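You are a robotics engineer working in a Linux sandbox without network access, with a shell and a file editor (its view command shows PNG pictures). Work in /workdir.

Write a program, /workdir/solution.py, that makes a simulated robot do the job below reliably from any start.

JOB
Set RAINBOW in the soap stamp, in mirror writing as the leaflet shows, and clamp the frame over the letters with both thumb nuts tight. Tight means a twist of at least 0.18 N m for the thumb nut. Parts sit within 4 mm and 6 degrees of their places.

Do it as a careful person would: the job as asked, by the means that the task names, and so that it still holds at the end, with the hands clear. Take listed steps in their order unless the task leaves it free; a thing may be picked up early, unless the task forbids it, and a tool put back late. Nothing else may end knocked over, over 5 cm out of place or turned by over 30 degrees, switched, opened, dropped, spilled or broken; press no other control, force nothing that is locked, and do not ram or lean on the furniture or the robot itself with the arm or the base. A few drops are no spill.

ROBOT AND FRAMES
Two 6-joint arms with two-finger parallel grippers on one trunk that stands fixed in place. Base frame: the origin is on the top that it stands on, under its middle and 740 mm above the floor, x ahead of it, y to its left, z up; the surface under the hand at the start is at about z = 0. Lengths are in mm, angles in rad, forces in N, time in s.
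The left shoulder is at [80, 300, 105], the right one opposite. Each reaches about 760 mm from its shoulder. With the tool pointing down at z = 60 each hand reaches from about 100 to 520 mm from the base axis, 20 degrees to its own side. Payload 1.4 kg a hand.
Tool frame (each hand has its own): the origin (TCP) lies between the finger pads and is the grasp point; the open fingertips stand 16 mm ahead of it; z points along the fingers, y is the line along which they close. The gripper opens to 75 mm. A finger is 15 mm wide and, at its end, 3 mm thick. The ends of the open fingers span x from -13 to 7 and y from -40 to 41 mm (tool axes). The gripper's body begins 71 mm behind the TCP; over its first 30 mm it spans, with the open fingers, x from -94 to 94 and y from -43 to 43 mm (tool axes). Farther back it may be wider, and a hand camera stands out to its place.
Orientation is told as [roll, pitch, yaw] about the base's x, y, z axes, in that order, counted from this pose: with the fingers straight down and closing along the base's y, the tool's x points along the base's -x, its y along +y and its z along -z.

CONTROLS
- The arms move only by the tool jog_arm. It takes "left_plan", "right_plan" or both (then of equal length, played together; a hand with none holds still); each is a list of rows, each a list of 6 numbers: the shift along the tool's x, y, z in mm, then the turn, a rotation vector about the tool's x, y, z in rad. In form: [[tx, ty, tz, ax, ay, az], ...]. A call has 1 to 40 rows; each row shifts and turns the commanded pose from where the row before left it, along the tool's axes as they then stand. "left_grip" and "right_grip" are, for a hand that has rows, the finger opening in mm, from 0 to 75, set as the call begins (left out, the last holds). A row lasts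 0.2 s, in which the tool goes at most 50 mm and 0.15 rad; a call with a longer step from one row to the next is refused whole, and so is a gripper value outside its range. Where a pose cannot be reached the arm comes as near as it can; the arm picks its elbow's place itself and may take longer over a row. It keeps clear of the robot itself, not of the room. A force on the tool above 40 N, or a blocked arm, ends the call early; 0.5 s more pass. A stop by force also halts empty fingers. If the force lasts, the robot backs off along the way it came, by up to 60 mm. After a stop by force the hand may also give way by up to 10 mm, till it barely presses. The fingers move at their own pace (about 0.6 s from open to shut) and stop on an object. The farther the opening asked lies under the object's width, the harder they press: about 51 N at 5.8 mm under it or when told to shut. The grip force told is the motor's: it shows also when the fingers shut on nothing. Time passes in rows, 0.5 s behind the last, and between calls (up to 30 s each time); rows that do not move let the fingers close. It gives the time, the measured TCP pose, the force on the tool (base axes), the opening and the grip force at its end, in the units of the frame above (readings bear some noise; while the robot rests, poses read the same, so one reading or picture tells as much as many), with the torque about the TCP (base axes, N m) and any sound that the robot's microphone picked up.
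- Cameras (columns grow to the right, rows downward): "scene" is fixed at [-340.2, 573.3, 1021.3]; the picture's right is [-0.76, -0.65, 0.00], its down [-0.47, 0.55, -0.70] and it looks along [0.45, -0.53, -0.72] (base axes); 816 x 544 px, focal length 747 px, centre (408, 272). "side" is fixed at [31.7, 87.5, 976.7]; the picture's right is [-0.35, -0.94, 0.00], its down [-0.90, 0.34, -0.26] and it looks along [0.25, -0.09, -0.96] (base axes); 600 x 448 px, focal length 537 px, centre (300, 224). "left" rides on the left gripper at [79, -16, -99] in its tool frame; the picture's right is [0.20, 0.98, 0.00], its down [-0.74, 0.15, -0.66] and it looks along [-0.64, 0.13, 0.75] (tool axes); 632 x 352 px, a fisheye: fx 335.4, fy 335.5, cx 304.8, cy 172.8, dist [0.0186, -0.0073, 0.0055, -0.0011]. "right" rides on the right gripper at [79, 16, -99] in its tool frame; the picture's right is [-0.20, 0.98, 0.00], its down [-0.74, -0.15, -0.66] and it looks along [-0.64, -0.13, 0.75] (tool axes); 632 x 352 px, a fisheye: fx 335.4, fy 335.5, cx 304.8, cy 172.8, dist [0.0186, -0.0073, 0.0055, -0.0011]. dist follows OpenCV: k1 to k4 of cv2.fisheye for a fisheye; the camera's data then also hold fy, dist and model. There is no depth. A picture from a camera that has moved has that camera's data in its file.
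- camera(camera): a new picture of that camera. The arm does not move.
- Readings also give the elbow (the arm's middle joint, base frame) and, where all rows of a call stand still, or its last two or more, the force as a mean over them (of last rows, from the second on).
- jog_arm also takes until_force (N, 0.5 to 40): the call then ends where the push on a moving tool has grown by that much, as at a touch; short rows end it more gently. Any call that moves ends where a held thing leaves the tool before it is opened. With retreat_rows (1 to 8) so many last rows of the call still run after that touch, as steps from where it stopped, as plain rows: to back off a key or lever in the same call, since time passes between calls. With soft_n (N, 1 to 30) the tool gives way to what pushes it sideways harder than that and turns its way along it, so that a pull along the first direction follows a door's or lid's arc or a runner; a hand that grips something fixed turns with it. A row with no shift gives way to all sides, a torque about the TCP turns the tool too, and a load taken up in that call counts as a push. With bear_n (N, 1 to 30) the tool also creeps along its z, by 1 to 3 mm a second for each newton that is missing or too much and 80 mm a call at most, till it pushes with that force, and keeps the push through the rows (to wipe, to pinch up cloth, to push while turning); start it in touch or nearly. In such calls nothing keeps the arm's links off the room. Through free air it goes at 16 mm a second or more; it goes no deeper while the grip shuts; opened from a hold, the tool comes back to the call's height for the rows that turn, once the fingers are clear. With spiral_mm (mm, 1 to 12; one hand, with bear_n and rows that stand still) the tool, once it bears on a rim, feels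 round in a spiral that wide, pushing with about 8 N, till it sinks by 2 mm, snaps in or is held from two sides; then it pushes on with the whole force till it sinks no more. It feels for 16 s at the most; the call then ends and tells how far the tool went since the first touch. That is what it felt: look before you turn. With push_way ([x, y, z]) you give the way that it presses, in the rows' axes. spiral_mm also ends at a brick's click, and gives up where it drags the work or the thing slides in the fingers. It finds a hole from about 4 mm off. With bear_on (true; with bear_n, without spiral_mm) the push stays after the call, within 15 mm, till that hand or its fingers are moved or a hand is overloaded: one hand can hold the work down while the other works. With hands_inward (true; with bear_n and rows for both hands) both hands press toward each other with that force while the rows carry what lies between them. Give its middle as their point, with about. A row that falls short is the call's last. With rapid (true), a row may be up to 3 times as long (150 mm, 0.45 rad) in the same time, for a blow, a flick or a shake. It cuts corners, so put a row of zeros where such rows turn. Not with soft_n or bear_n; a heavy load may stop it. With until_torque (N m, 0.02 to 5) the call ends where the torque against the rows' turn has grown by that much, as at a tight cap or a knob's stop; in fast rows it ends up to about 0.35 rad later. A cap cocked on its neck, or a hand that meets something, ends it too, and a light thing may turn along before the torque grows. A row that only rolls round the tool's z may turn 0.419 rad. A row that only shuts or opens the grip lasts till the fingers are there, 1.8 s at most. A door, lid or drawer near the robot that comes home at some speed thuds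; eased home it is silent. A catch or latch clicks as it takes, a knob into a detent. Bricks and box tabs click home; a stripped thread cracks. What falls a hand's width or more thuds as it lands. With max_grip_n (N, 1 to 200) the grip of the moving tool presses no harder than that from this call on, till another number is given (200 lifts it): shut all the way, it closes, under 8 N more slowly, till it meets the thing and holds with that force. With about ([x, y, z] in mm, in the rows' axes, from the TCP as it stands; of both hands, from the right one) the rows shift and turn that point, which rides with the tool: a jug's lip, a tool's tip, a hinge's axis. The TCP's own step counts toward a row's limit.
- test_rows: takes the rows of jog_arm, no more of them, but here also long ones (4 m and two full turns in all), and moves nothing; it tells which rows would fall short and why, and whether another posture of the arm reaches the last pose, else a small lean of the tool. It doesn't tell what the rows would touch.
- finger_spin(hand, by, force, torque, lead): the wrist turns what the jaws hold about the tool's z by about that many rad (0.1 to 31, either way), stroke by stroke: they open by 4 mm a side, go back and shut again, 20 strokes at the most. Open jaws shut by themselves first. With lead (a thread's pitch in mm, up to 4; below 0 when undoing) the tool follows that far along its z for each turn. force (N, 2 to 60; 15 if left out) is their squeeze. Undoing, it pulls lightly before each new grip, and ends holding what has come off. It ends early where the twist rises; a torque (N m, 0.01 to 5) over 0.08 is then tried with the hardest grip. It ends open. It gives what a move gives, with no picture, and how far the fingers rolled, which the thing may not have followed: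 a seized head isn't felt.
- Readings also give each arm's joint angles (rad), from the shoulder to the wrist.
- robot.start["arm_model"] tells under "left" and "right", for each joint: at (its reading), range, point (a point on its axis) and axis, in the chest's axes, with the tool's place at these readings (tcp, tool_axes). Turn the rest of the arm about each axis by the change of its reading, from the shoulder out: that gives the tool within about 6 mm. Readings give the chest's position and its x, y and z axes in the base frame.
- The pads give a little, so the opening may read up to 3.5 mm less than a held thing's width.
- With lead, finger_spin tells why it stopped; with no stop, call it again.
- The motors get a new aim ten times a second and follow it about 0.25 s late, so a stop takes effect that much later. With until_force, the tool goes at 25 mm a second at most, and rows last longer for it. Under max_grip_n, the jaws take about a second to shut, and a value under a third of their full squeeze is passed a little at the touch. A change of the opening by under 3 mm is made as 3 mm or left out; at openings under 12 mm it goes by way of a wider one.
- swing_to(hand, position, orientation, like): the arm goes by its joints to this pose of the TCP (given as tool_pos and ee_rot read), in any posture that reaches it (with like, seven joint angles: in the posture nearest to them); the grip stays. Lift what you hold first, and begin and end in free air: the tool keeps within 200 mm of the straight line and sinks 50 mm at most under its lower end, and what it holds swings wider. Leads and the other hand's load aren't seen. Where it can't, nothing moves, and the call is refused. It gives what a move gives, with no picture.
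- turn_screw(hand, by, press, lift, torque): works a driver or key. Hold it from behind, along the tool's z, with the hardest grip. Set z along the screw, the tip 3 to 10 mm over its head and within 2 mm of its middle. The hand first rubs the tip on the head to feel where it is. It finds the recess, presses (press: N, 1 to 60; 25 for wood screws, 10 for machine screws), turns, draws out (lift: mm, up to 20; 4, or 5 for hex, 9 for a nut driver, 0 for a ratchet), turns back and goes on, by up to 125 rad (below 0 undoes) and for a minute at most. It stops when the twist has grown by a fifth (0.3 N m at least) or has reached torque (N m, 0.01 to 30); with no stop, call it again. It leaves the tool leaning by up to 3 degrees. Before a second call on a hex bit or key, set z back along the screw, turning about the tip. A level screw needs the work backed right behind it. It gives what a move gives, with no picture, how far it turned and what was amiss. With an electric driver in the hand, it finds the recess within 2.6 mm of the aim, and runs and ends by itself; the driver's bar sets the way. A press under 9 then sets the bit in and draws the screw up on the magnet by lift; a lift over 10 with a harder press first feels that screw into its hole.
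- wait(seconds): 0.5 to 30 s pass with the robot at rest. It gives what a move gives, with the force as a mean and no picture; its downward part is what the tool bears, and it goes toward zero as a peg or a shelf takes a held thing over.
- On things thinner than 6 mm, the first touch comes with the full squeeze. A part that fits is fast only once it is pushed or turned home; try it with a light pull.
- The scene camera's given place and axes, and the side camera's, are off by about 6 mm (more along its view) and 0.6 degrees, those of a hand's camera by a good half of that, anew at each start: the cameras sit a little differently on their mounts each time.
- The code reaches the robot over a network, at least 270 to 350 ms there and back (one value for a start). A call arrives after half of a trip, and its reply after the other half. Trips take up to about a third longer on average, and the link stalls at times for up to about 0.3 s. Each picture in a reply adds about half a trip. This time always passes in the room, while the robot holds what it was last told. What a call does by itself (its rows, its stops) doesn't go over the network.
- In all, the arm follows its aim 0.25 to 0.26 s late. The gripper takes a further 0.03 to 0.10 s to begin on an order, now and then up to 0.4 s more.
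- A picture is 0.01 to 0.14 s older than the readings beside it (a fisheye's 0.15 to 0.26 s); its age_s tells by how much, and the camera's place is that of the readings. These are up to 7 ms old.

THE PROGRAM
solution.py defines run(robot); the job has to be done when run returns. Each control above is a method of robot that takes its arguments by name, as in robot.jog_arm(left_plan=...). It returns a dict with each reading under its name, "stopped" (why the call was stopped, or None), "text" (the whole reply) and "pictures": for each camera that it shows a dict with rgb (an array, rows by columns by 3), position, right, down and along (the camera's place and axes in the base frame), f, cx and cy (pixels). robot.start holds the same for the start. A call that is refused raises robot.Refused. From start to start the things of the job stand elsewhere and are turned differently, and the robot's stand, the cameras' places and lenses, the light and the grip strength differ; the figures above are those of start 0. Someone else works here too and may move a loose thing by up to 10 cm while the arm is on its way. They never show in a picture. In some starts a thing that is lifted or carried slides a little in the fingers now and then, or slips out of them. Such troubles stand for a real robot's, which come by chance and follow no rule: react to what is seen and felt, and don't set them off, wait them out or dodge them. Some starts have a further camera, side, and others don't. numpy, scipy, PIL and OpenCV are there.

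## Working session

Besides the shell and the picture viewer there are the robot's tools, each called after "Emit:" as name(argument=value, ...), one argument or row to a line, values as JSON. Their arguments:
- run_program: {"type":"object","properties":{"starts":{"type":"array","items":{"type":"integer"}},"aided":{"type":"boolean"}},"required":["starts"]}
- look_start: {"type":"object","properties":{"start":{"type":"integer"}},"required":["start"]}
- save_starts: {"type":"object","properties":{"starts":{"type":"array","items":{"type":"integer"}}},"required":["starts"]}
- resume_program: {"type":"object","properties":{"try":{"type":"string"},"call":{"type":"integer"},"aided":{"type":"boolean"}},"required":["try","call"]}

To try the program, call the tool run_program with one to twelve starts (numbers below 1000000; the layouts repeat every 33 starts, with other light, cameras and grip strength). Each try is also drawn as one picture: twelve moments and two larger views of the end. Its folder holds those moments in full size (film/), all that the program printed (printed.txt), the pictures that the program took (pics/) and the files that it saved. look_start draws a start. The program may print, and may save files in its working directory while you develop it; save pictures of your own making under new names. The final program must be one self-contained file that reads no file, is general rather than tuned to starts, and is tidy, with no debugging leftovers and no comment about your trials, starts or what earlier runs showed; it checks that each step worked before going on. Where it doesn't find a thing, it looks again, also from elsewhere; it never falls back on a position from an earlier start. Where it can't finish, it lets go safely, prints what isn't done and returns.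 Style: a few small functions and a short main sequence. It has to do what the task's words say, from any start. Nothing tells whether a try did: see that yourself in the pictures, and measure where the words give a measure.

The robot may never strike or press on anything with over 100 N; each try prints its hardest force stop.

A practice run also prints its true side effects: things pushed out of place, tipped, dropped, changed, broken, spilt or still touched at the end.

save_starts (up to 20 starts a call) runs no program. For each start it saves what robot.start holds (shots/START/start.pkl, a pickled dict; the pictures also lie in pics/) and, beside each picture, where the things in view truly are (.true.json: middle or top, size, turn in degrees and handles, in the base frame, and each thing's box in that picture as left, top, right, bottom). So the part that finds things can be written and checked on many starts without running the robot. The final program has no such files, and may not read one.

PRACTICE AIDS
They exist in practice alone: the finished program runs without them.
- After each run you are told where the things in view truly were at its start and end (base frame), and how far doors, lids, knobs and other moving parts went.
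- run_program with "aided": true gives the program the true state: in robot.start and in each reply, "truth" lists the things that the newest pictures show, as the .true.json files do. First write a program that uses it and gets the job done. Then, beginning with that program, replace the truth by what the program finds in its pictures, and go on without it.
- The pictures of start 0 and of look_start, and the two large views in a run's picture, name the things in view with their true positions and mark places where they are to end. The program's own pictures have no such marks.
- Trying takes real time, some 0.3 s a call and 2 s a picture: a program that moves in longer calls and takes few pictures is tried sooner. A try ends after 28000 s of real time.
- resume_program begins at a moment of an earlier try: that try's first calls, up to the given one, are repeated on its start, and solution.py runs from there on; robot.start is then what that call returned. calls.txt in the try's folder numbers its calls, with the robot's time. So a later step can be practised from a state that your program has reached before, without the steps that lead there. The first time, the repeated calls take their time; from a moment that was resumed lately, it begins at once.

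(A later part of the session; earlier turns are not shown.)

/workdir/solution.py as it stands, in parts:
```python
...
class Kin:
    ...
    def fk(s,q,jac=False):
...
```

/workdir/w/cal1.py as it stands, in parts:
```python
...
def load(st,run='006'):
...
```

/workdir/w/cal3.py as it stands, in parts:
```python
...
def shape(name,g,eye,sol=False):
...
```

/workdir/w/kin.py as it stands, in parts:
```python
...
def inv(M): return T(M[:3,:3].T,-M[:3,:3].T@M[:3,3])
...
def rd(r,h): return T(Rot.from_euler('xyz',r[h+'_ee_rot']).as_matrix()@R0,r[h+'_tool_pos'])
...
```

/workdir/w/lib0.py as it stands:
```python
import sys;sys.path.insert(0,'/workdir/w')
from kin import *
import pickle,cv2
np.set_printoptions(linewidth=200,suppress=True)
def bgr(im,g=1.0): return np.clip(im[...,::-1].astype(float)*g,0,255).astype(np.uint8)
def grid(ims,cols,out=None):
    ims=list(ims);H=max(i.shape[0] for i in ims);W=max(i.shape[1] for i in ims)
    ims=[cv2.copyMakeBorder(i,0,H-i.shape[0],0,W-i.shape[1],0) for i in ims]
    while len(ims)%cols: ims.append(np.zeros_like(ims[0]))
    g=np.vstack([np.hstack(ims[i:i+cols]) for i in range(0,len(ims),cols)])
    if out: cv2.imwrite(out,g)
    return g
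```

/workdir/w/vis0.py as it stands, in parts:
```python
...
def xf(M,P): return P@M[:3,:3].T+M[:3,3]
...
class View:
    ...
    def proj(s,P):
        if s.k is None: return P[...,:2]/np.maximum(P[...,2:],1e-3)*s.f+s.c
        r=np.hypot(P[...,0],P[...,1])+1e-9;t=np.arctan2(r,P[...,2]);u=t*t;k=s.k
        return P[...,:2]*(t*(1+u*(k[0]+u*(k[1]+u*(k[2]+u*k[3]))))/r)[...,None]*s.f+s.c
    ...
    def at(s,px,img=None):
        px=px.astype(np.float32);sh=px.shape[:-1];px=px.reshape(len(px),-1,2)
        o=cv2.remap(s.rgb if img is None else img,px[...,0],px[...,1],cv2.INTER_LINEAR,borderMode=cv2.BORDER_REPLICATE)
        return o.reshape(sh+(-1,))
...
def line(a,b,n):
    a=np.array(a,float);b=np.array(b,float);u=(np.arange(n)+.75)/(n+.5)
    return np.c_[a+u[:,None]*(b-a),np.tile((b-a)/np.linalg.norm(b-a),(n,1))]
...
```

View /workdir/start0/pics/000_side.png

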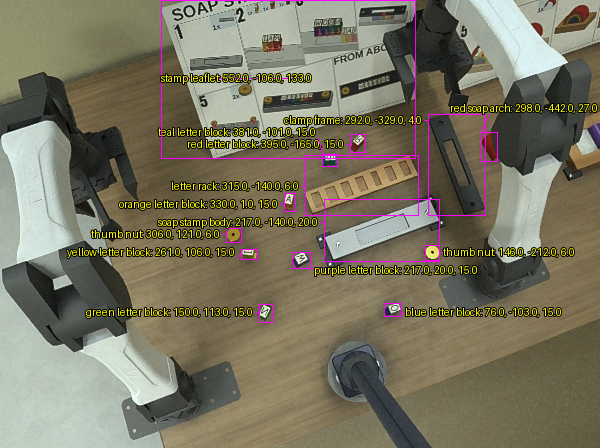

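View /workdir/start0/pics/000_scene.png

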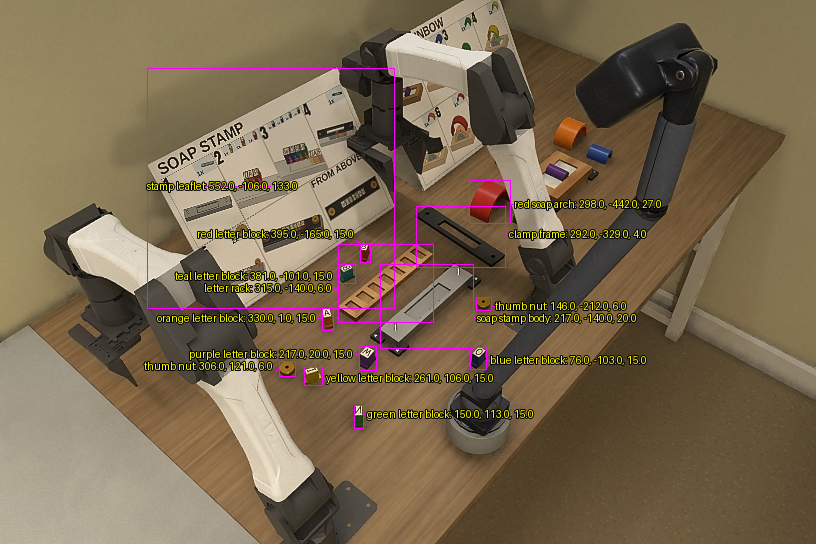

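```bash
cd /workdir; cat w/cal4.py; cat > w/t.py <<'E'
from vis0 import *
L=pickle.load(open('runs/007_start10/log.pkl','rb'))
print(type(L),len(L))
if isinstance(L,tuple): st,L=L
ims=[]
for r in L:
    if r.get('pictures'):
        print(r['tag'],list(r['pictures']))
        if r['tag']=='other':
            ims.append(bgr(list(r['pictures'].values())[0]['rgb'],1.8))
grid(ims,3,'w/a.png')
E
cd w && sed -i 's#runs/007#../runs/007#;s#w/a.png#a.png#' t.py && python t.py
```

```text
from cal1 import *
from scipy.optimize import least_squares
V,OB,g=pickle.load(open('V3.pkl','rb'))
KS={h:Kin(pickle.load(open('/workdir/shots/0/start.pkl','rb')),h) for h in ('left','right')}
for v in V: v.C[2,3]+=1.2
for mode in ('off','off+back','off+back+base'):
 print(mode)
 for st in (3,10,14,18):
  for h in ('right','left'):
    W=[v for v in V if v.st==st and v.hand==h and v.q_>.68];k=KS[h]
    def pred(x,v):
        s=np.tanh((v.r['qc']-v.q)/.006)
        return (twist(x[18:24]) if 'base' in mode else np.eye(4))@k.fk(v.q+x[:6]+(x[12:18]*s if 'back' in mode else 0))@mount(h)@twist(x[6:12])
    def res(x):
        o=[]
        for v in W:
            D=inv(v.C)@pred(x,v);o.append(np.r_[D[:3,3]/1,logr(D[:3,:3])/.005])
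        return np.r_[np.ravel(o),x[:6]/.05,x[6:9]/3,x[9:12]/.005,x[12:18]/.02,x[18:21]/3,x[21:24]/.01]
    r=least_squares(res,np.zeros(24),loss='soft_l1')
    print(st,h[0],len(W),np.degrees(r.x[:6]).round(1),r.x[6:9].round(1),np.degrees(r.x[9:12]).round(1),'bk',np.degrees(r.x[12:18]).round(1),r.x[18:21].round(1),np.sqrt((r.fun[:-24].reshape(-1,6)**2).mean(0)).round(1))
    if mode=='off' and st==10:
        for v in W:
            qt=k.ik(v.C@inv(mount(h)@twist(r.x[6:12])),v.q)
            if qt is not None: print('    ',v.q.round(2),np.degrees(v.r['qc']-v.q).round(1),np.degrees(qt-v.q).round(1))
<class 'list'> 43
other ['left']
own ['right']
scene ['scene']
side ['side']
other ['left']
own ['right']
other ['left']
own ['right']
scene ['scene']
side ['side']
other ['left']
own ['right']
other ['left']
own ['right']
other ['left']
own ['right']
scene ['scene']
side ['side']
other ['left']
own ['right']
scene ['scene']
side ['side']
other ['left']
own ['right']
other ['left']
own ['right']
other ['left']
own ['right']
scene ['scene']
side ['side']
```

View /workdir/w/a.png

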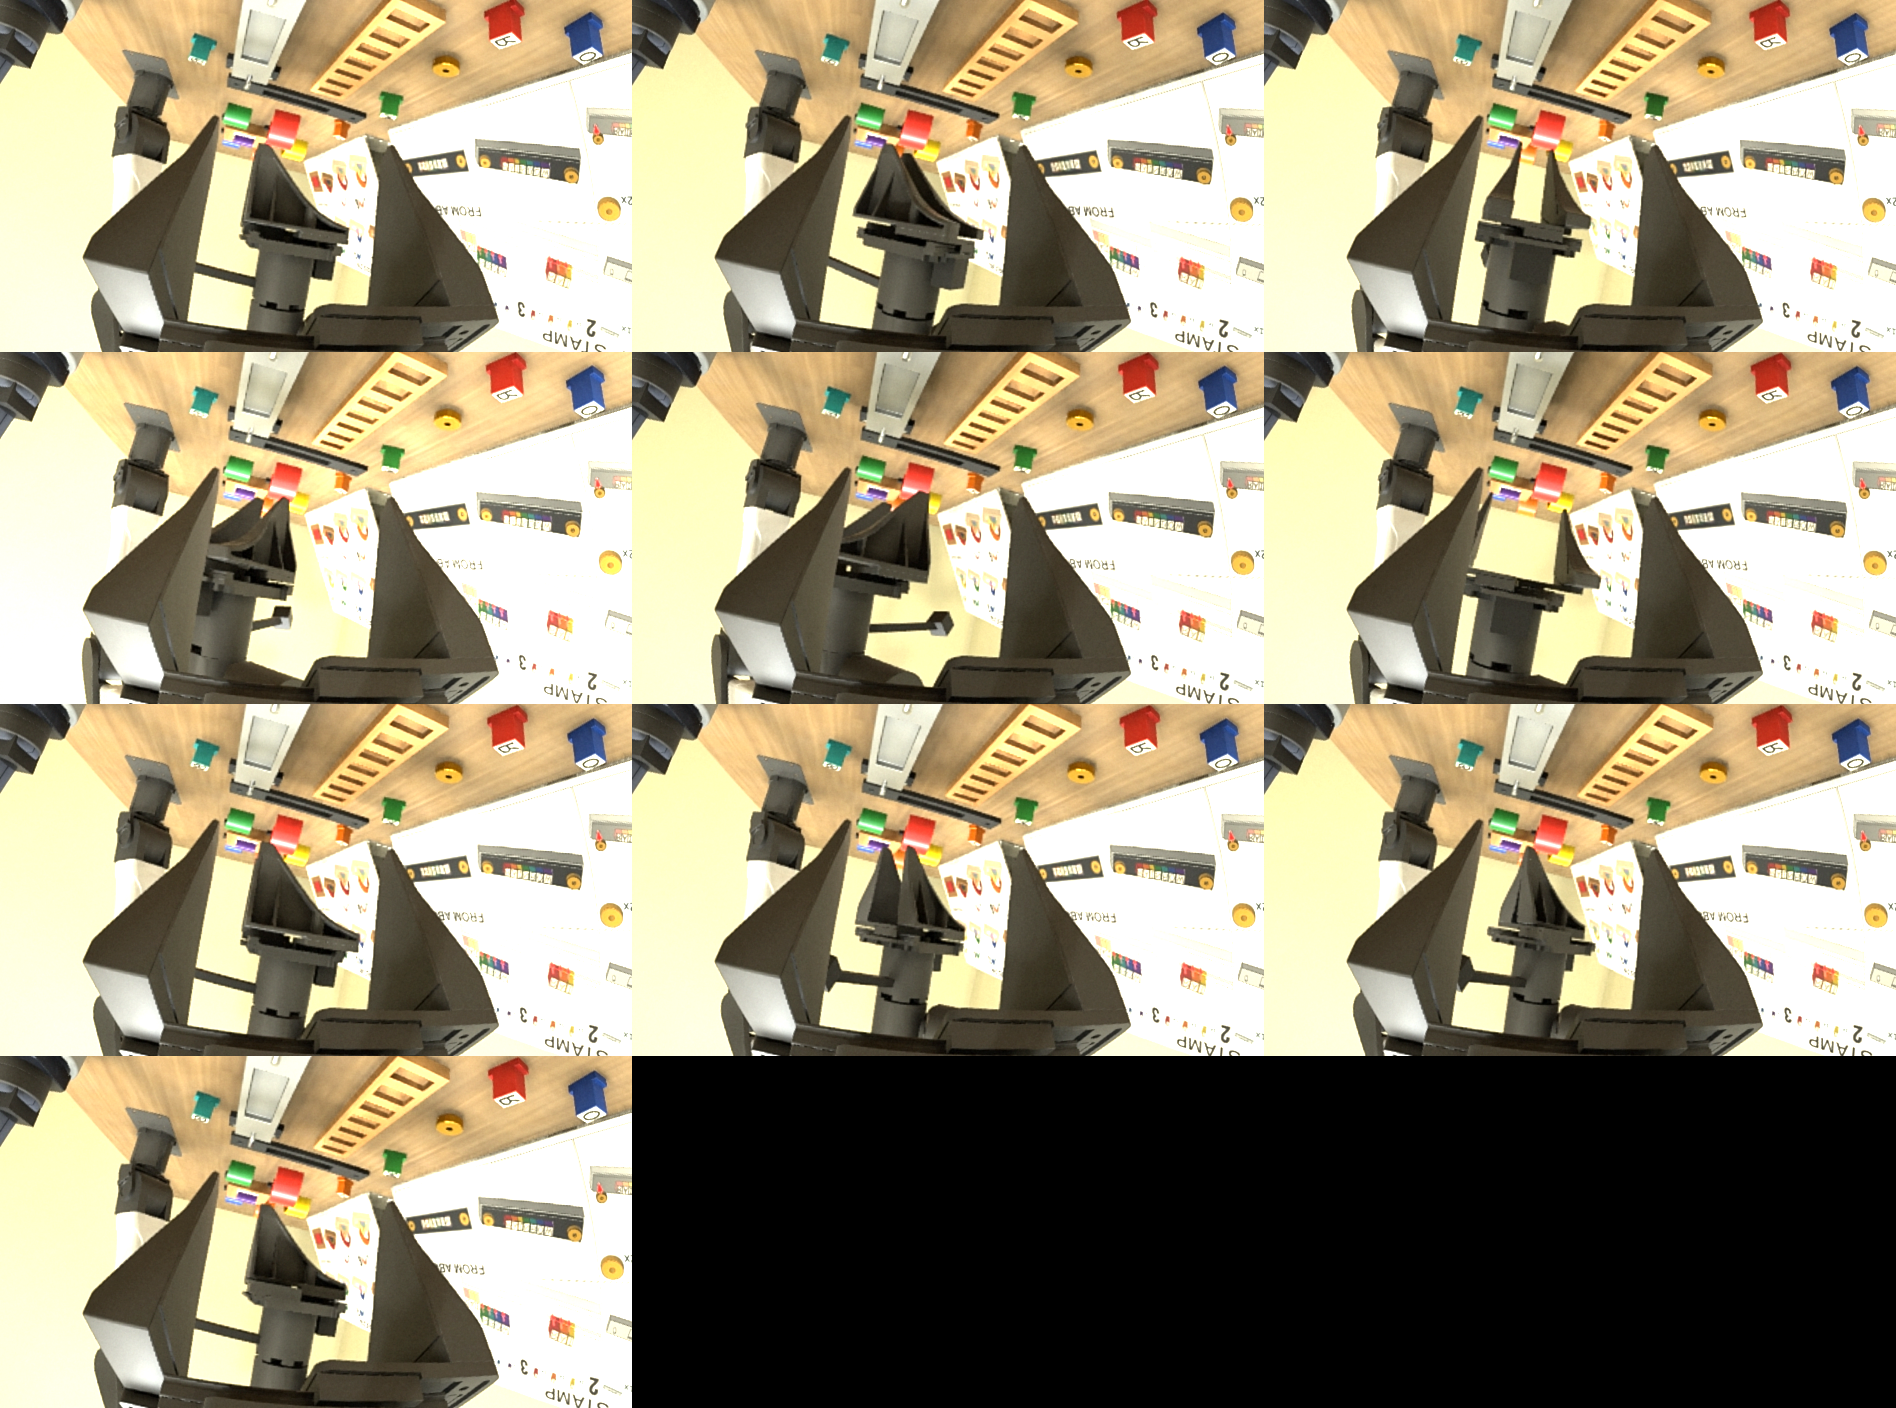

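```bash
cd /workdir/w; cat > t.py <<'E'
from vis0 import *
L=pickle.load(open('../runs/007_start10/log.pkl','rb'))
ims=[];last=None;n=0
for r in L:
    if 'right_tool_pos' in r: last=r
    if r.get('pictures') and r['tag']=='other':
        v=View(r['pictures']['left']);M=rd(last,'right');D=inv(v.pose)@M
        if n in (0,2,5,6,9):
            # orthorectify on tool plane
            eye=inv(D)[:3,3]
            s=5
            a,b=np.meshgrid(np.arange(-110,110,1/s*1.5),np.arange(-150,40,1/s*1.5))
            op=last['right_opening']/2
            if abs(eye[1])>abs(eye[0]): P=np.stack([a,0*a+np.sign(eye[1])*(op+2),b],-1)
            else: P=np.stack([0*a,a,b],-1)
            im=bgr(v.at(v.proj(xf(D,P))),2.5)
            for t in range(-100,110,20):
                x=int((t+110)*s/1.5);cv2.line(im,(x,0),(x,im.shape[0]),(0,0,255) if t==0 else (0,200,0),1);cv2.putText(im,str(t),(x,12),0,.4,(255,0,0))
            for t in range(-140,40,20):
                y=int((t+150)*s/1.5);cv2.line(im,(0,y),(im.shape[1],y),(0,0,255) if t==0 else (0,200,0),1);cv2.putText(im,str(t),(0,y),0,.4,(255,0,0))
            ims.append(im);print(n,eye.round(),op*2)
        n+=1
grid(ims,3,'a.png')
E
python t.py
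```

```text
0 [ 10. 322. -41.] 30.5
2 [-316.   26.  -48.] 30.5
5 [-321.    4.  -43.] 74.6
6 [  4. 319. -42.] 74.6
9 [ 23. 322. -42.] 0.0
```

View /workdir/w/a.png

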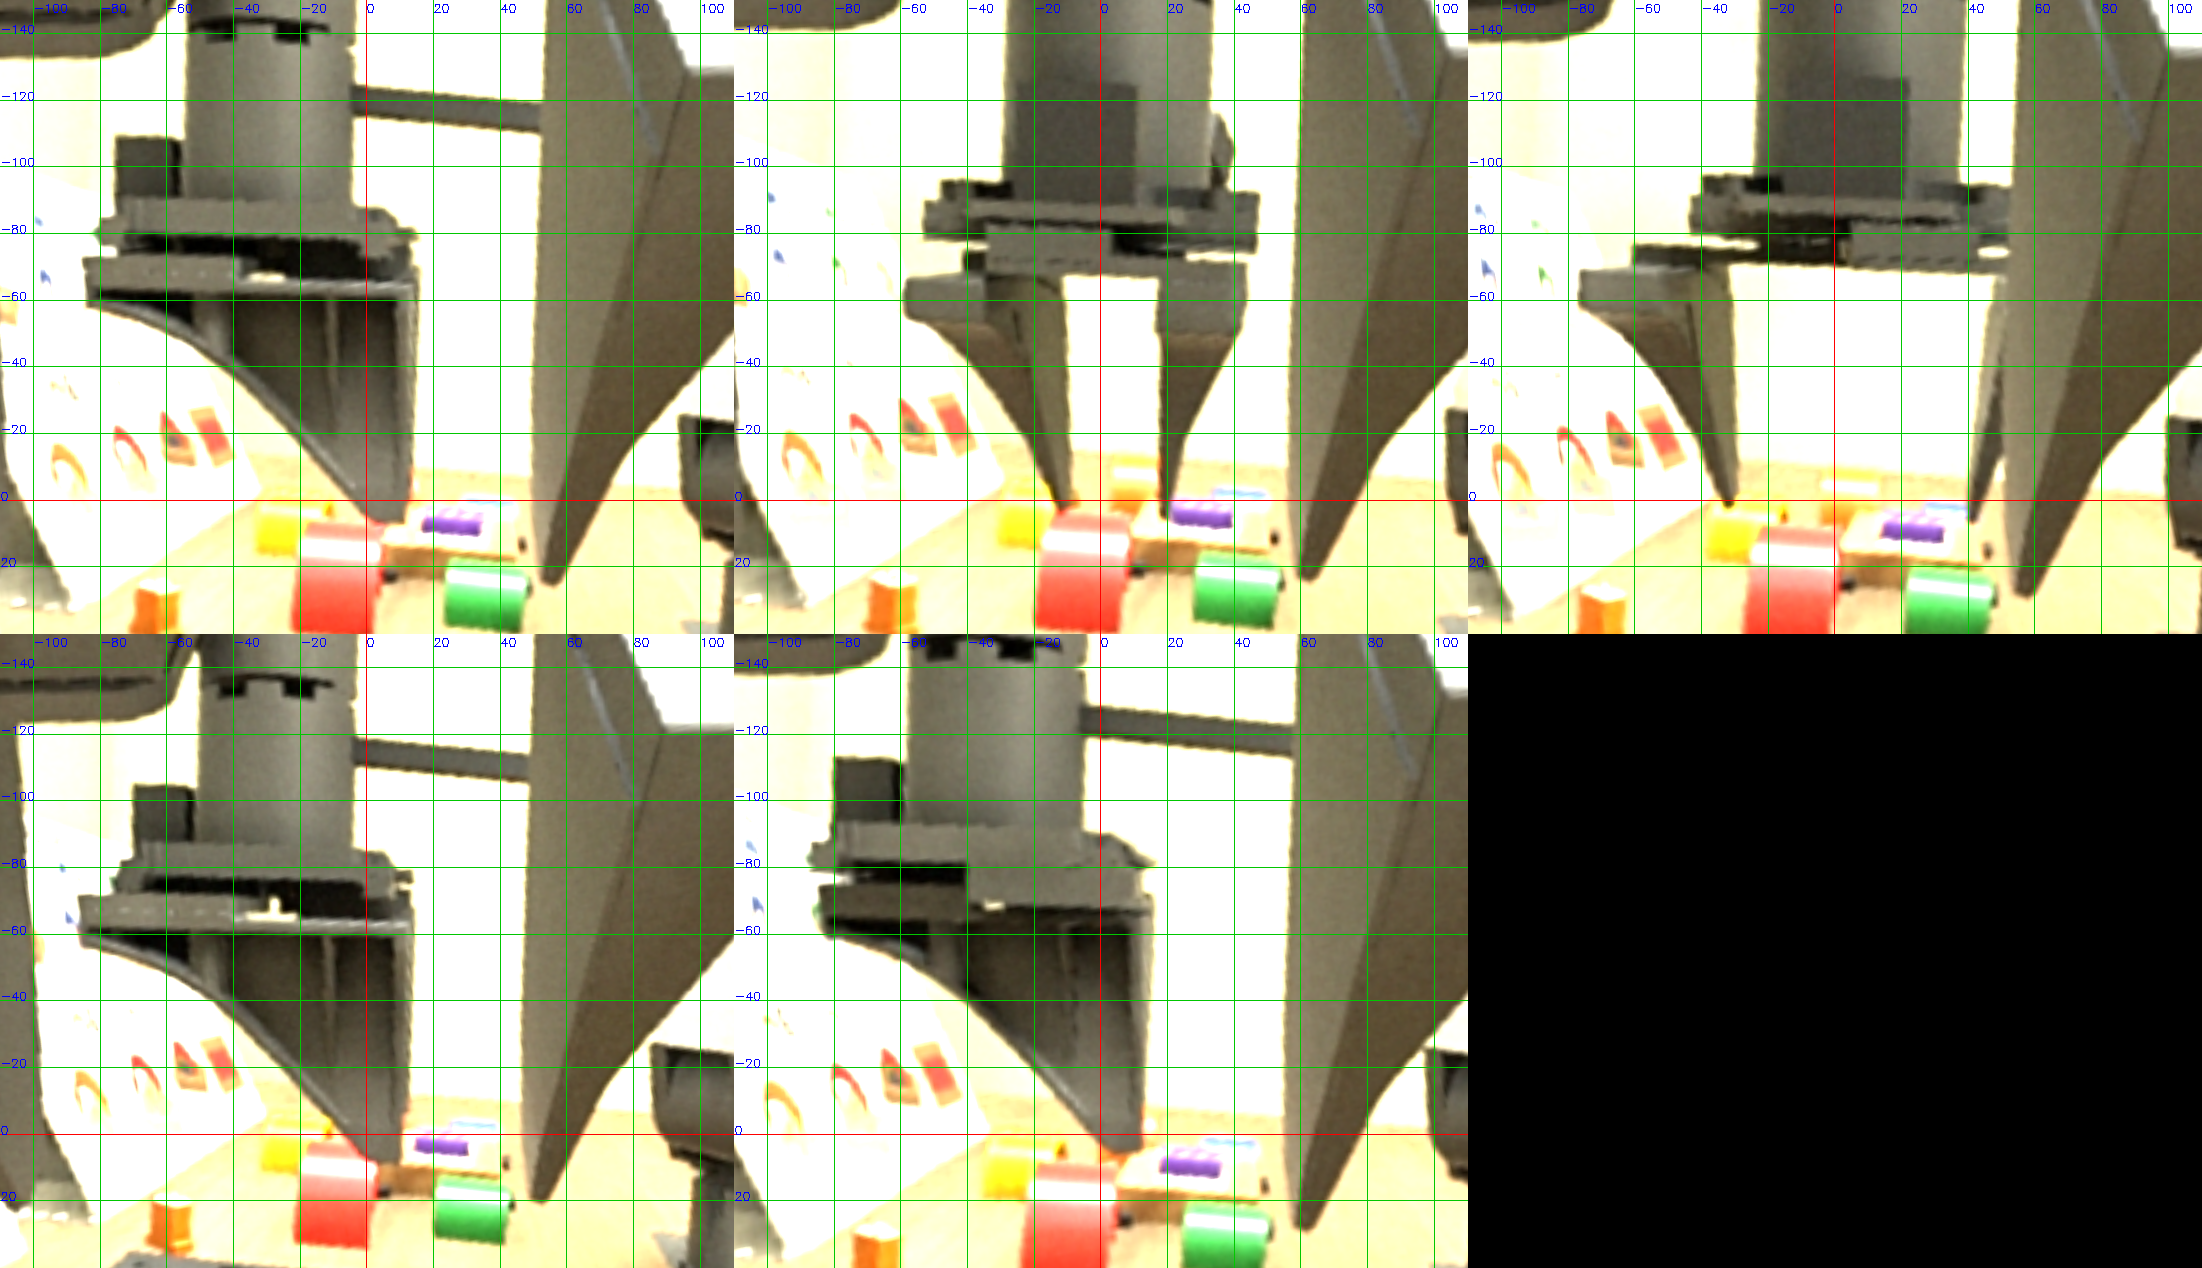

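```bash
cd /workdir/w; cat > t.py <<'E'
from vis0 import *
for st in (0,7,28):
  S=pickle.load(open(f'../shots/{st}/start.pkl','rb'))
  print(list(S.keys()) if st==0 else '')
  for h in ('left','right'):
    k=Kin(S,h)
    M,J,P,A=k.fk(np.zeros(6),True)
    print(st,h,S['chest position']);
    if st==0: print(np.c_[P,A,k.lim].round(3));print(M.round(3));print(S['arm_model'][h]['at'],S['arm_model'][h]['range'])
    else: print(P[0].round(1),M[:3,3].round(1))
E
python t.py; cat ../shots/0/pics/000_side.true.json | head -c 1500; ls ../runs/007_start10; cat ../solution.py | tail -30
```

```text
['stopped', 'text', 'time_s', 'left_tool_pos', 'left_ee_rot', 'left_contact_force', 'left_ft_torque', 'left_opening', 'left_grasp_force', 'left_joint angles', 'left_elbow', 'right_tool_pos', 'right_ee_rot', 'right_contact_force', 'right_ft_torque', 'right_opening', 'right_grasp_force', 'right_joint angles', 'right_elbow', 'chest position', 'chest axes', 'pictures', 'arm_model']
0 left [0.0, 0.1, 105.1]
[[ 60.    300.     64.1     0.      0.     -1.     -2.583   3.019]
 [ 80.001 299.992 105.     -0.      1.      0.     -1.536   2.059]
 [ 79.947 299.958 369.065  -0.      1.     -0.      0.035   3.054]
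 [ 19.946 299.977 614.063  -0.      1.      0.     -1.536   1.536]
 [-19.577 300.057 688.105  -1.     -0.     -0.      0.035   3.107]
 [ 19.955 264.79  688.04    0.      1.     -0.     -2.059   2.059]]
[[  1.      0.     -0.     63.971]
 [ -0.      0.     -1.    133.787]
 [ -0.      1.      0.    688.076]
 [  0.      0.      0.      1.   ]]
[0.0096, 0.43406, 0.0, 1.33448, 1.372, 1.54776, 0.01676] [[-2.58309, 3.01942], [-1.53589, 2.05949], [0.0, 0.0], [0.03491, 3.05433], [-1.53589, 1.53589], [0.03491, 3.10669], [-2.05949, 2.05949]]
0 right [0.0, 0.1, 105.1]
[[  60.    -300.      64.1      0.       0.       1.      -2.583    3.019]
 [  80.002 -299.937  105.      -0.       1.       0.      -1.536    2.059]
 [  79.98  -299.997  369.074   -0.       1.      -0.       0.035    3.054]
 [  20.105 -299.992  614.053   -0.       1.      -0.      -1.536    1.536]
 [ -19.463 -299.954  688.049    1.       0.      -0.       0.035    3.107]
 [  20.067 -264.734  688.121    0.       1.      -0.      -2.059    2.059]]
[[   1.      -0.      -0.      64.072]
 [   0.      -0.       1.    -133.718]
 [  -0.      -1.      -0.     688.064]
 [   0.       0.       0.       1.   ]]
[0.01187, 0.44733, 0.0, 1.29015, 1.41441, 1.5495, 0.02042] [[-2.58309, 3.01942], [-1.53589, 2.05949], [0.0, 0.0], [0.03491, 3.05433], [-1.53589, 1.53589], [0.03491, 3.10669], [-2.05949, 2.05949]]

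7 left [0.1, 0.1, 105.1]
[ 60.  300.   64.1] [ 63.9 133.7 687.9]
7 right [0.1, 0.1, 105.1]
[  60.  -300.    64.1] [  64.  -133.6  687.9]

28 left [-0.0, -0.0, 105.2]
[ 60.  300.   64.1] [ 64.  133.7 688. ]
28 right [-0.0, -0.0, 105.2]
[  60.  -300.    64.1] [  63.9 -133.6  688. ]
{"time_s": 0.0, "things": [{"name": "red letter block", "centre": [395.0, -165.0, 15.0], "size": [13.0, 28.0, 29.0], "yaw": 26.0, "tilt": 0, "foot_top_z": [0.0, 29.0], "box": [350, 134, 365, 152]}, {"name": "orange letter block", "centre": [330.0, 1.0, 15.0], "size": [14.0, 28.0, 29.0], "yaw": -125.0, "tilt": 0, "foot_top_z": [0.0, 29.0], "box": [284, 193, 295, 211]}, {"name": "yellow letter block", "centre": [261.0, 106.0, 15.0], "size": [10.0, 28.0, 29.0], "yaw": 154.0, "tilt": 0, "foot_top_z": [0.0, 29.0], "box": [241, 249, 257, 259]}, {"name": "green letter block", "centre": [150.0, 113.0, 15.0], "size": [14.0, 28.0, 29.0], "yaw": -136.0, "tilt": 0, "foot_top_z": [0.0, 29.0], "box": [259, 304, 272, 322]}, {"name": "teal letter block", "centre": [381.0, -101.0, 15.0], "size": [13.0, 28.0, 29.0], "yaw": 165.0, "tilt": 0, "foot_top_z": [0.0, 29.0], "box": [322, 154, 337, 166]}, {"name": "blue letter block", "centre": [76.0, -103.0, 15.0], "size": [14.0, 28.0, 29.0], "yaw": 0.0, "tilt": 0, "foot_top_z": [0.0, 29.0], "box": [384, 303, 401, 316]}, {"name": "purple letter block", "centre": [217.0, 20.0, 15.0], "size": [17.0, 28.0, 29.0], "yaw": 8.0, "tilt": 0, "foot_top_z": [0.0, 29.0], "box": [292, 252, 310, 268]}, {"name": "clamp frame", "centre": [292.0, -329.0, 4.0], "size": [204.0, 40.0, 8.0], "yaw": -5.0, "tilt": 0, "foot_top_z": [0.0, 8.0], "box": [428, 114, 485, 215]}, {"name": "thumb nut", "centre": [306.0, 121.0, 6.0], "size": [26.0, 25.0, 12.0], "yaw": 64.0, "tilt": 0calls.txt
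film
film.png
log.pkl
pics
printed.txt
solution.py
    def goq(s,q,tag='',still=0,step=25,**k):
        M=s.k.fk(q);n=int(max(1,np.ceil(np.linalg.norm(M[:3,3]-s.C[:3,3])/step),np.ceil(np.abs(q-s.q).sum()/.13)))
        rows=[];C=s.C
        for i in range(1,n+1):
            N=s.k.fk(s.q+(q-s.q)*i/n);D=inv(C)@N;rows.append([float(x) for x in np.r_[D[:3,3],logr(D[:3,:3])]]);C=N
        rows=rows+[[0]*6]*still
        for i in range(0,len(rows),40): r=s.r.jog_arm(**{s.h+'_plan':rows[i:i+40]},**k)
        s.C=M;s.q=np.array(q)
        return s.rec(r,tag)
    def go(s,M,tag='',**k):
        q=s.k.ik(M,s.q)
        if q is None: print('no ik',M[:3,3]);return None
        return s.goq(q,tag,**k)
    def swing(s,M,tag='swing'):
        q=s.k.ik(M,s.q)
        r=s.r.swing_to(hand=s.h,position=[float(x) for x in M[:3,3]],orientation=[float(x) for x in Rot.from_matrix(M[:3,:3]@R0).as_euler('xyz')],like=[float(x) for x in np.insert(q,2,0)])
        s.C=M;s.q=q;return s.rec(r,tag)
    def wait(s,t,tag='wait'): return s.rec(s.r.wait(seconds=t),tag)
    def pic(s,tag='pic'): return s.rec(s.r.camera(camera=s.h),tag)
def run(robot):
  try:
    a=Arm(robot,'right');b=Arm(robot,'left')
    a.swing(down([300,-250,120],0));b.swing(down([300,280,120],0))
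    b.go(down([250,100,150],-90,-45),'go',still=4,left_grip=75)
    for yaw,g in ((0,30),(45,30),(90,30),(135,30),(160,75),(90,75),(0,75),(-45,30),(-45,0),(0,0)):
        if a.go(down([250,-90,120],yaw),'go',still=5,right_grip=g) is None: continue
        b.pic('other');a.pic('own')
        if yaw in (0,90): a.rec(robot.camera(camera='scene'),'scene');a.rec(robot.camera(camera='side'),'side')
  finally:
    pickle.dump(LOG,open('log.pkl','wb'))
```

```bash
mkdir -p /workdir/src; cd /workdir/src; cat > a_geo.py <<'E'
import cv2
import numpy as np
from scipy.spatial import ConvexHull
from scipy.spatial.transform import Rotation

X, Y, Z = np.eye(3)
DEG = np.pi / 180


# ---------------------------------------------------------------- geometry

def pose(place=(0, 0, 0), turn=(0, 0, 0)):
    """4x4 poses from places and rotation vectors; leading axes broadcast."""
    place, turn = np.broadcast_arrays(np.asarray(place, float), np.asarray(turn, float))
    out = np.zeros(place.shape[:-1] + (4, 4))
    out[..., :3, :3] = Rotation.from_rotvec(turn.reshape(-1, 3).copy()).as_matrix().reshape(turn.shape + (3,))
    out[..., :3, 3], out[..., 3, 3] = place, 1
    return out


def turn(axis, angle):
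    return pose(turn=np.multiply.outer(angle, axis))


def twist(six):
    return pose(six[..., :3], six[..., 3:])


def untwist(m):
    return np.concatenate([m[..., :3, 3], Rotation.from_matrix(m[..., :3, :3]).as_rotvec()], -1)


def grid(*axes):
    return np.stack(np.meshgrid(*axes, indexing="ij"), -1).reshape(-1, len(axes)).astype(float)


def carry(m, points):
    return points @ np.swapaxes(m[..., :3, :3], -1, -2) + m[..., None, :3, 3]


def between(a, b, steps):
    """Poses on the straight way from a (left out) to b."""
    return a @ twist(np.linspace(0, 1, steps + 1)[1:, None] * untwist(inv(a) @ b))


inv, norm = np.linalg.inv, np.linalg.norm
DOWN = turn(Y, np.pi)


# ---------------------------------------------------------------- kinematics

LINKS = pose([(0, 0, 0), (20, 0, 0), (0, 0, 264), (-60, 0, 245), (0, 0, 74), (0, 0, 0), (44, 0, 166.25)])
AXES = [Z, Y, Y, Y, X, Z]
LOW, HIGH = np.array([(-2.5, -1.536, 0.035, -1.536, -1.536, -2.059), (2.5, 2.059, 3.054, 1.536, 1.536, 2.059)])


def forward(q, joints=6):
    """The tool's pose in the arm's own frame, or that of one of its links."""
    m = np.eye(4)
    for i in range(joints):
        m = m @ LINKS[i] @ turn(AXES[i], q[..., i])
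    return m @ LINKS[joints]


def inverse(m):
    """The joint angles for poses in the arm's own frame, elbow up."""
    x, y, z = np.moveaxis((m @ inv(LINKS[6]))[..., :3, 3], -1, 0)
    swing = np.arctan2(y, x)
    r = turn(Z, -swing) @ m
    pitch = np.arctan2(r[..., 0, 2], r[..., 2, 2]) % (2 * np.pi)
    out, up = np.hypot(x, y) - 20 - 74 * np.sin(pitch), z - 74 * np.cos(pitch)
    upper, fore = 264, np.hypot(60, 245)
    bend = np.arccos(np.clip((out ** 2 + up ** 2 - upper ** 2 - fore ** 2) / (2 * upper * fore), -1, 1))
    shoulder = np.arctan2(out, up) - np.arctan2(fore * np.sin(bend), upper + fore * np.cos(bend))
    elbow = bend + np.arctan2(60, 245)
    return np.stack([swing, shoulder, elbow, pitch - shoulder - elbow,
                     np.arcsin(np.clip(-r[..., 1, 2], -1, 1)), np.arctan2(r[..., 1, 0], r[..., 1, 1])], -1)
E
cat > ../w/p1.py <<'E'
import pickle
BAND=np.array([9,17,17,19,20,15])*1e-3
LOG=[]
class A:
    def __init__(s,robot,h):
        s.r=robot;s.h=h;s.sg=1 if h=='right' else -1;s.base=pose((60,-300*s.sg,105));s.read(robot.start);s.cmd=s.q.copy()
    def read(s,r):
        M=pose(r[s.h+'_tool_pos'],Rotation.from_euler('xyz',r[s.h+'_ee_rot']).as_rotvec())@DOWN
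        s.q=inverse(inv(s.base)@M);s.M=M;s.last=r
        if 'short' in r['text'] or r['stopped']: print(r['text'])
    def swing(s,q):
        M=s.base@forward(q);g=s.sg
        s.read(s.r.swing_to(hand=s.h,position=M[:3,3].tolist(),orientation=Rotation.from_matrix((M@DOWN)[:3,:3]).as_euler('xyz').tolist(),like=[g*q[0],q[1],0,q[2],q[3],np.pi/2+g*q[4],g*q[5]]));s.cmd=q.copy()
    def play(s,C,still=2,**k):
        P=forward(np.vstack([s.cmd,C]));rows=untwist(inv(P[:-1])@P[1:]).tolist()+[[0]*6]*still
        for i in range(0,len(rows),40): r=s.r.jog_arm(**{s.h+'_plan':rows[i:i+40]},**k)
        s.cmd=C[-1].copy();s.read(r)
    def follow(s,Q,still=2,band=BAND):
        d=(s.cmd-s.q);C=[];p=s.q
        for q in Q:
            d=np.clip(d+(q-p)*15,-band,band);p=q;C.append(q+d)
        s.play(np.array(C),still)
    def line(s,M,step=10,**k):
        n=int(np.ceil(max(1,norm(M[:3,3]-s.M[:3,3])/step,norm(untwist(inv(M)@s.M)[3:])/.07)))
        s.follow(inverse(inv(s.base)@between(s.M,M,n)),**k)
    def rep(s,M,tag):
        q=inverse(inv(s.base)@M)
        print(f'{tag:8s}',(s.M[:3,3]-M[:3,3]).round(1),'eq',((s.q-q)*1e3).round(0),'lag',((s.cmd-s.q)*1e3).round(0),s.last[s.h+'_contact_force'],s.last['time_s'])
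def run(robot):
    np.set_printoptions(linewidth=200,suppress=True)
    a=A(robot,'right');rng=np.random.default_rng(0)
    H=pose((230,-100,90),Z*np.pi/2)@DOWN
    a.swing(inverse(inv(a.base)@pose((300,-250,120))@DOWN));a.line(H,30)
    for t in range(12):
        M=pose(rng.uniform(-1,1,3)*(40,60,15))@H@twist(rng.normal(size=6)*[0,0,0,.05,.05,.1])
        a.line(M,15);a.rep(M,'move')
        a.play(a.cmd[None],4);a.rep(M,'wait')
        q=inverse(inv(a.base)@M)
        if t%2:
            for i in range(3): a.follow([q]);a.rep(M,'fix')
        else:
            amp=np.linspace(1.6,.6,10)*(-1)**np.arange(10)
            a.play(np.vstack([np.repeat(q+amp[:,None]*BAND*[1,1,-1,1,1,1],2,0),q]));a.rep(M,'dither')
    for d in ((1,0,0),(-1,0,0),(0,1,0),(0,-1,0),(0,0,-1),(0,0,1)):
        for i in range(5):
            M=pose(d)@M;a.line(M);a.rep(M,str(d).replace(' ',''))
E
cat a_geo.py ../w/p1.py > ../solution.py; cd ..; python - <<'E'
import sys;sys.path.insert(0,'w');import pickle
from solution import *
L=pickle.load(open('runs/007_start10/log.pkl','rb'))
for r in L:
  if 'right_tool_pos' in r:
    for h,s in (('right',1),('left',-1)):
        M=pose(r[h+'_tool_pos'],Rotation.from_euler('xyz',r[h+'_ee_rot']).as_rotvec())@DOWN;B=pose((60,-300*s,105))
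        q=inverse(inv(B)@M);j=np.array(r[h+'_joint angles'])
        print(h,(np.array([s*q[0],q[1],0,q[2],q[3],np.pi/2+s*q[4],s*q[5]])-j).round(3),np.abs(B@forward(q)-M).max().round(5))
    break
E
```

```text
right [-0.    -0.     0.    -0.     0.001 -0.001 -0.001] 0.0
left [-0.001  0.     0.    -0.    -0.001 -0.    -0.001] 0.0
```

Emit:
run_program(
  starts=[10,14],
  aided=true,
)

```text
start 10: the program ran to its end; ended at 155 s after 80 calls; force stops 0; side effects: none; picture: runs/008_start10/film.png
truly, at the start (base frame, mm): red letter block middle [367.0, 99.0, 15.0], turned 170.0 degrees; orange letter block middle [381.0, -264.0, 15.0], turned -123.0 degrees; yellow letter block middle [83.0, 146.0, 15.0], turned 173.0 degrees; green letter block middle [386.0, -108.0, 15.0], turned -72.0 degrees; teal letter block middle [155.0, -110.0, 15.0], turned 76.0 degrees; blue letter block middle [418.0, 135.0, 15.0], turned -173.0 degrees; purple letter block middle [250.0, 141.0, 15.0], turned -125.0 degrees; clamp frame middle [290.0, -212.0, 4.0], turned 0.0 degrees; thumb nut middle [382.0, 8.0, 6.0], turned -34.0 degrees; thumb nut middle [151.0, 257.0, 6.0], turned -10.0 degrees; red soap arch middle [298.0, -342.0, 27.0], turned -86.0 degrees; green soap arch middle [213.0, -358.0, 17.0], turned -94.0 degrees; yellow soap arch middle [355.0, -500.0, 20.0], turned -93.0 degrees; rainbow leaflet middle [529.0, -500.0, 133.0], turned -90.0 degrees; rainbow mould middle [240.0, -500.0, 20.0], turned -90.0 degrees; letter rack middle [315.0, -40.0, 6.0], turned -90.0 degrees
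truly, at the end (base frame, mm): red letter block middle [367.0, 99.0, 15.0], turned 170.0 degrees; orange letter block middle [381.0, -264.0, 15.0], turned -123.0 degrees; yellow letter block middle [83.0, 146.0, 15.0], turned 173.0 degrees; green letter block middle [386.0, -108.0, 15.0], turned -72.0 degrees; teal letter block middle [155.0, -110.0, 15.0], turned 76.0 degrees; blue letter block middle [418.0, 135.0, 15.0], turned -173.0 degrees; purple letter block middle [250.0, 141.0, 15.0], turned -125.0 degrees; clamp frame middle [290.0, -212.0, 4.0], turned 0.0 degrees; thumb nut middle [382.0, 8.0, 6.0], turned -34.0 degrees; thumb nut middle [151.0, 257.0, 6.0], turned -10.0 degrees; soap stamp body middle [217.0, -40.0, 20.0], turned -90.0 degrees; letter rack middle [315.0, -40.0, 6.0], turned -90.0 degrees; red soap arch middle [298.0, -342.0, 27.0], turned -86.0 degrees; green soap arch middle [213.0, -358.0, 17.0], turned -94.0 degrees; stamp leaflet middle [553.0, -19.0, 133.0], turned -93.0 degrees; rainbow mould middle [240.0, -500.0, 20.0], turned -90.0 degrees
 [-0.5 -0.3 -1.7] eq [ 1.  8. -1.  3.  0. -1.] lag [  8. -25.  18.  -6.   4.  16.] [2.1, 2.1, 1.2] 124.8
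(-1,0,0) [ 0.3  0.2 -2.1] eq [-1.  9. -2.  0. -2. -3.] lag [ 10. -26.  19. -19.  -4.  18.] [2.9, 1.7, 1.1] 126.2
(0,1,0)  [ 0.3 -1.  -1.8] eq [-2.  7.  1.  1.  2. -1.] lag [ 11. -24.  -7. -11.  15.  16.] [1.6, 0.7, -1.5] 127.6
(0,1,0)  [-1.7  0.2 -1.9] eq [ 4.  5.  3. -0. -2.  2.] lag [  5. -22. -20. -12. -13.  13.] [0.6, -0.2, -1.5] 129.0
(0,1,0)  [ 1.2 -1.1  0.1] eq [-5.  1. -1.  1.  2. -1.] lag [ -4. -18. -16.   1.  13.  13.] [-0.6, -0.7, -2.1] 130.4
(0,1,0)  [-0.6  0.9 -0.1] eq [ 1. -2.  2. -4. -4.  3.] lag [  8.  14. -19.  -7. -11.  12.] [-1.7, -3.7, -1.5] 131.9
(0,1,0)  [-0.1  1.5  0.7] eq [ 5.  0. -4.  0.  3.  0.] lag [  4.  17. -13.  19.  17.  -4.] [-2.8, -3.9, -1.0] 133.3
(0,-1,0) [-0.6 -1.  -1.1] eq [-3.  1.  4.  0. -5. -1.] lag [ -6. -18.  13.   8. -15. -14.] [1.8, 2.9, 0.5] 134.7
(0,-1,0) [-0.5  0.4 -0.9] eq [ 3.  4. -1.  1.  1. -3.] lag [  6. -21.  14.  -7.  19. -12.] [2.4, 3.0, 1.0] 136.1
(0,-1,0) [ 0.5 -0.1 -1.5] eq [-2.  5.  0. -2. -1.  2.] lag [ -7. -22.  17. -17.   3.   9.] [2.0, 3.5, 0.9] 137.5
(0,-1,0) [-0.5 -0.7 -1.9] eq [-1. 11. -3.  6. -1. -1.] lag [ -2. -28.  20.  -1.  14. -14.] [2.5, 3.9, 0.9] 138.9
(0,-1,0) [-0.2  0.5 -2.3] eq [ 2. 11. -3.  1.  0.  0.] lag [-11. -28.  20. -20.  20. -15.] [2.0, 3.4, 0.7] 140.3
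(0,0,-1) [ 0.4 -0.4 -2.1] eq [-1. 10. -2.  2.  1. -3.] lag [ -8. -27.  19. -21.  13. -12.] [2.6, 3.6, 0.2] 141.8
(0,0,-1) [-1.7  0.8 -2.7] eq [ 6.  9.  1. -0. -0.  2.] lag [  3. -26.  16. -19.   4.  13.] [2.6, 2.8, 0.9] 143.2
(0,0,-1) [ 0.8 -1.7 -1.7] eq [-7.  9. -2.  4. -1. -1.] lag [ -2. -26.  19. -23.  13. -14.] [2.2, 3.2, 0.9] 144.6
(0,0,-1) [-0.5 -0.3 -3.4] eq [ 1.  7.  7. -7.  0.  1.] lag [  8. -24.  10. -12.  20.   4.] [2.4, 2.9, 1.2] 146.0
(0,0,-1) [ 0.5 -2.  -2. ] eq [-6.  6.  2.  1.  0. -1.] lag [  2. -23. -19.  18.  15. -10.] [1.4, 0.6, -1.9] 147.4
(0,0,1)  [-0.7 -0.6 -2.9] eq [ 1.  8.  4. -2.  0.  1.] lag [  8. -25. -21.  21.   8.   7.] [0.6, -0.3, -2.2] 148.8
(0,0,1)  [-0.4 -1.6 -3.3] eq [-2.  6.  8. -4.  0.  0.] lag [  0. -23. -25.  23.   2.  -8.] [-0.1, 0.3, -2.6] 150.2
(0,0,1)  [-1.8 -0.9 -2.7] eq [ 2.  6.  5.  1. -2. -0.] lag [  7. -23. -22.  18.  -1.  -9.] [0.6, 0.3, -2.3] 151.6
(0,0,1)  [-0.1 -2.  -1.8] eq [-3.  6.  3.  3.  2.  0.] lag [ -6. -23. -20.  16.  18.  -8.] [-1.0, 0.6, -2.8] 153.1
(0,0,1)  [-1.6  1.  -2.3] eq [ 6.  7.  2. -1. -2.  1.] lag [  3. -24. -19.  20.  -7. -12.] [1.0, -0.2, -2.3] 154.5

start 14: the program ran to its end; ended at 155 s after 80 calls; force stops 0; side effects: none; picture: runs/008_start14/film.png
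truly, at the start (base frame, mm): red letter block middle [153.0, -46.0, 15.0], turned -34.0 degrees; orange letter block middle [428.0, 6.0, 15.0], turned -9.0 degrees; yellow letter block middle [425.0, -79.0, 15.0], turned -93.0 degrees; green letter block middle [109.0, 66.0, 15.0], turned 115.0 degrees; teal letter block middle [300.0, -176.0, 15.0], turned -7.0 degrees; blue letter block middle [284.0, 117.0, 15.0], turned 179.0 degrees; purple letter block middle [308.0, -263.0, 15.0], turned 114.0 degrees; clamp frame middle [290.0, -212.0, 4.0], turned 0.0 degrees; thumb nut middle [187.0, 184.0, 6.0], turned 150.0 degrees; thumb nut middle [124.0, -97.0, 6.0], turned 4.0 degrees; red soap arch middle [298.0, -342.0, 27.0], turned -86.0 degrees; green soap arch middle [213.0, -358.0, 17.0], turned -94.0 degrees; yellow soap arch middle [355.0, -500.0, 20.0], turned -93.0 degrees; rainbow leaflet middle [529.0, -500.0, 133.0], turned -90.0 degrees; rainbow mould middle [240.0, -500.0, 20.0], turned -90.0 degrees; letter rack middle [315.0, -40.0, 6.0], turned -90.0 degrees
truly, at the end (base frame, mm): red letter block middle [153.0, -46.0, 15.0], turned -34.0 degrees; orange letter block middle [428.0, 6.0, 15.0], turned -9.0 degrees; yellow letter block middle [425.0, -79.0, 15.0], turned -93.0 degrees; green letter block middle [109.0, 66.0, 15.0], turned 115.0 degrees; teal letter block middle [300.0, -176.0, 15.0], turned -7.0 degrees; blue letter block middle [284.0, 117.0, 15.0], turned 179.0 degrees; purple letter block middle [308.0, -263.0, 15.0], turned 114.0 degrees; clamp frame middle [290.0, -212.0, 4.0], turned 0.0 degrees; thumb nut middle [187.0, 184.0, 6.0], turned 150.0 degrees; thumb nut middle [124.0, -97.0, 6.0], turned 4.0 degrees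; soap stamp body middle [217.0, -40.0, 20.0], turned -90.0 degrees; letter rack middle [315.0, -40.0, 6.0], turned -90.0 degrees; red soap arch middle [298.0, -342.0, 27.0], turned -86.0 degrees; green soap arch middle [213.0, -358.0, 17.0], turned -94.0 degrees; stamp leaflet middle [570.0, -42.0, 133.0], turned -95.0 degrees; rainbow mould middle [240.0, -500.0, 20.0], turned -90.0 degrees
 [ 0.4 -0.3 -2.1] eq [-1.  9. -1.  0.  2.  1.] lag [ 10. -26.  18. -19.  11.  14.] [2.6, 2.2, 0.3] 125.2
(-1,0,0) [-0.5  1.1 -3.2] eq [ 3.  8.  3. -7. -2. -0.] lag [  6. -25.  14. -12. -15.  15.] [2.6, 3.1, 0.8] 126.6
(0,1,0)  [-0.4 -2.8 -1.7] eq [-5.  5.  4.  5.  1.  1.] lag [ -2. -22. -21.  14.   9.  14.] [-0.2, -1.6, -2.9] 128.1
(0,1,0)  [-0.1  0.3 -0.8] eq [ 0.  2.  1. -2. -1.  0.] lag [  9. -19. -18. -17.  -8.  15.] [0.1, -1.4, -2.4] 129.5
(0,1,0)  [-0.3 -0.5  0.4] eq [ 1.  0. -1.  3.  3.  3.] lag [  8.  -8. -16.  13.   5.  12.] [-0.6, -1.8, -2.3] 130.9
(0,1,0)  [-0.1  0.1 -1. ] eq [-0. -0.  4. -5. -2. -2.] lag [  9.  17. -21. -14. -18.  -6.] [-3.6, -4.3, -0.9] 132.3
(0,1,0)  [-0.6 -2.  -0.5] eq [-2. -3.  7.  0.  0. -2.] lag [ 11.  20. -24.  19.   6.  17.] [-2.4, -4.9, -1.7] 133.7
(0,-1,0) [-0.4 -0.6 -0.6] eq [-0.  1.  1.  1.  0.  0.] lag [  9.  16. -18.   0.   1.  15.] [-3.2, -3.6, -1.6] 135.1
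(0,-1,0) [ 1.9 -0.1 -0.2] eq [-5.  1. -2. -3.  1. -5.] lag [ -4. -18.  16. -16.  -1. -10.] [1.6, 4.8, 1.6] 136.6
(0,-1,0) [-1.5 -0.1 -1.4] eq [ 3.  4.  2.  2. -1. -0.] lag [  6. -21.  15.  16.  -6.  15.] [3.4, 2.7, 0.7] 138.0
(0,-1,0) [ 0.4 -0.3 -1.8] eq [-1.  6.  1. -2.  2. -0.] lag [ -8. -23.  16. -17.  10.  -8.] [1.8, 3.4, 1.1] 139.4
(0,-1,0) [-1.  -0.4 -2.6] eq [ 1.  9.  2.  1. -2. -1.] lag [-10. -26.  15.  -3. -12. -14.] [3.3, 4.0, 1.5] 140.8
(0,0,-1) [ 1.  -0.1 -2.3] eq [-2.  7.  1. -5.  2.  0.] lag [ -7. -24.  16. -14.  10.  -4.] [1.3, 4.7, 1.1] 142.3
(0,0,-1) [-1.4  1.  -1.3] eq [ 5.  7. -2.  3. -2.  0.] lag [  4. -24.  19.  -7. -13.  -6.] [2.2, 4.0, 0.9] 143.7
(0,0,-1) [ 1.8 -1.4 -0.6] eq [-6.  4. -2.  1.  3. -2.] lag [ -3. -21.  19. -20.  11.  -8.] [2.4, 2.1, 1.9] 145.1
(0,0,-1) [ 0.   1.4 -0.2] eq [ 1.  5. -5.  1. -3.  1.] lag [  8. -22.  22. -20. -17.  14.] [2.4, 2.4, 1.0] 146.5
(0,0,-1) [ 1.7 -0.6  0.8] eq [-5.  3. -7.  5.  2. -2.] lag [ -2. -20.  24. -24.  18.   3.] [1.5, 3.0, 1.0] 147.9
(0,0,1)  [-0.1  1.1 -0.5] eq [ 2.  3. -2. -1. -1.  0.] lag [  7. -20.  19. -18.  -8.  15.] [3.1, 2.6, 0.7] 149.4
(0,0,1)  [-0.3 -2.1 -1. ] eq [-4.  4.  1.  6. -1. -1.] lag [ -5. -21.   6.  13.   0.  10.] [1.5, 0.8, -1.1] 150.8
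(0,0,1)  [ 0.8  1.1 -0.4] eq [ 1.  6. -6.  1.  2.  1.] lag [  8. -23. -11. -20.  13.  14.] [0.2, -1.2, -2.5] 152.3
(0,0,1)  [-1.1 -2.8 -0.7] eq [-5.  5. -0. 12. -3. -1.] lag [ -2. -22.  17.   7.  -8.  -2.] [1.7, 3.5, 0.4] 153.7
(0,0,1)  [-0.7 -1.  -1.3] eq [ 1.  6. -0.  5.  2.  1.] lag [  8. -23. -17. -24.  18.  14.] [0.1, -0.4, -3.1] 155.1
```

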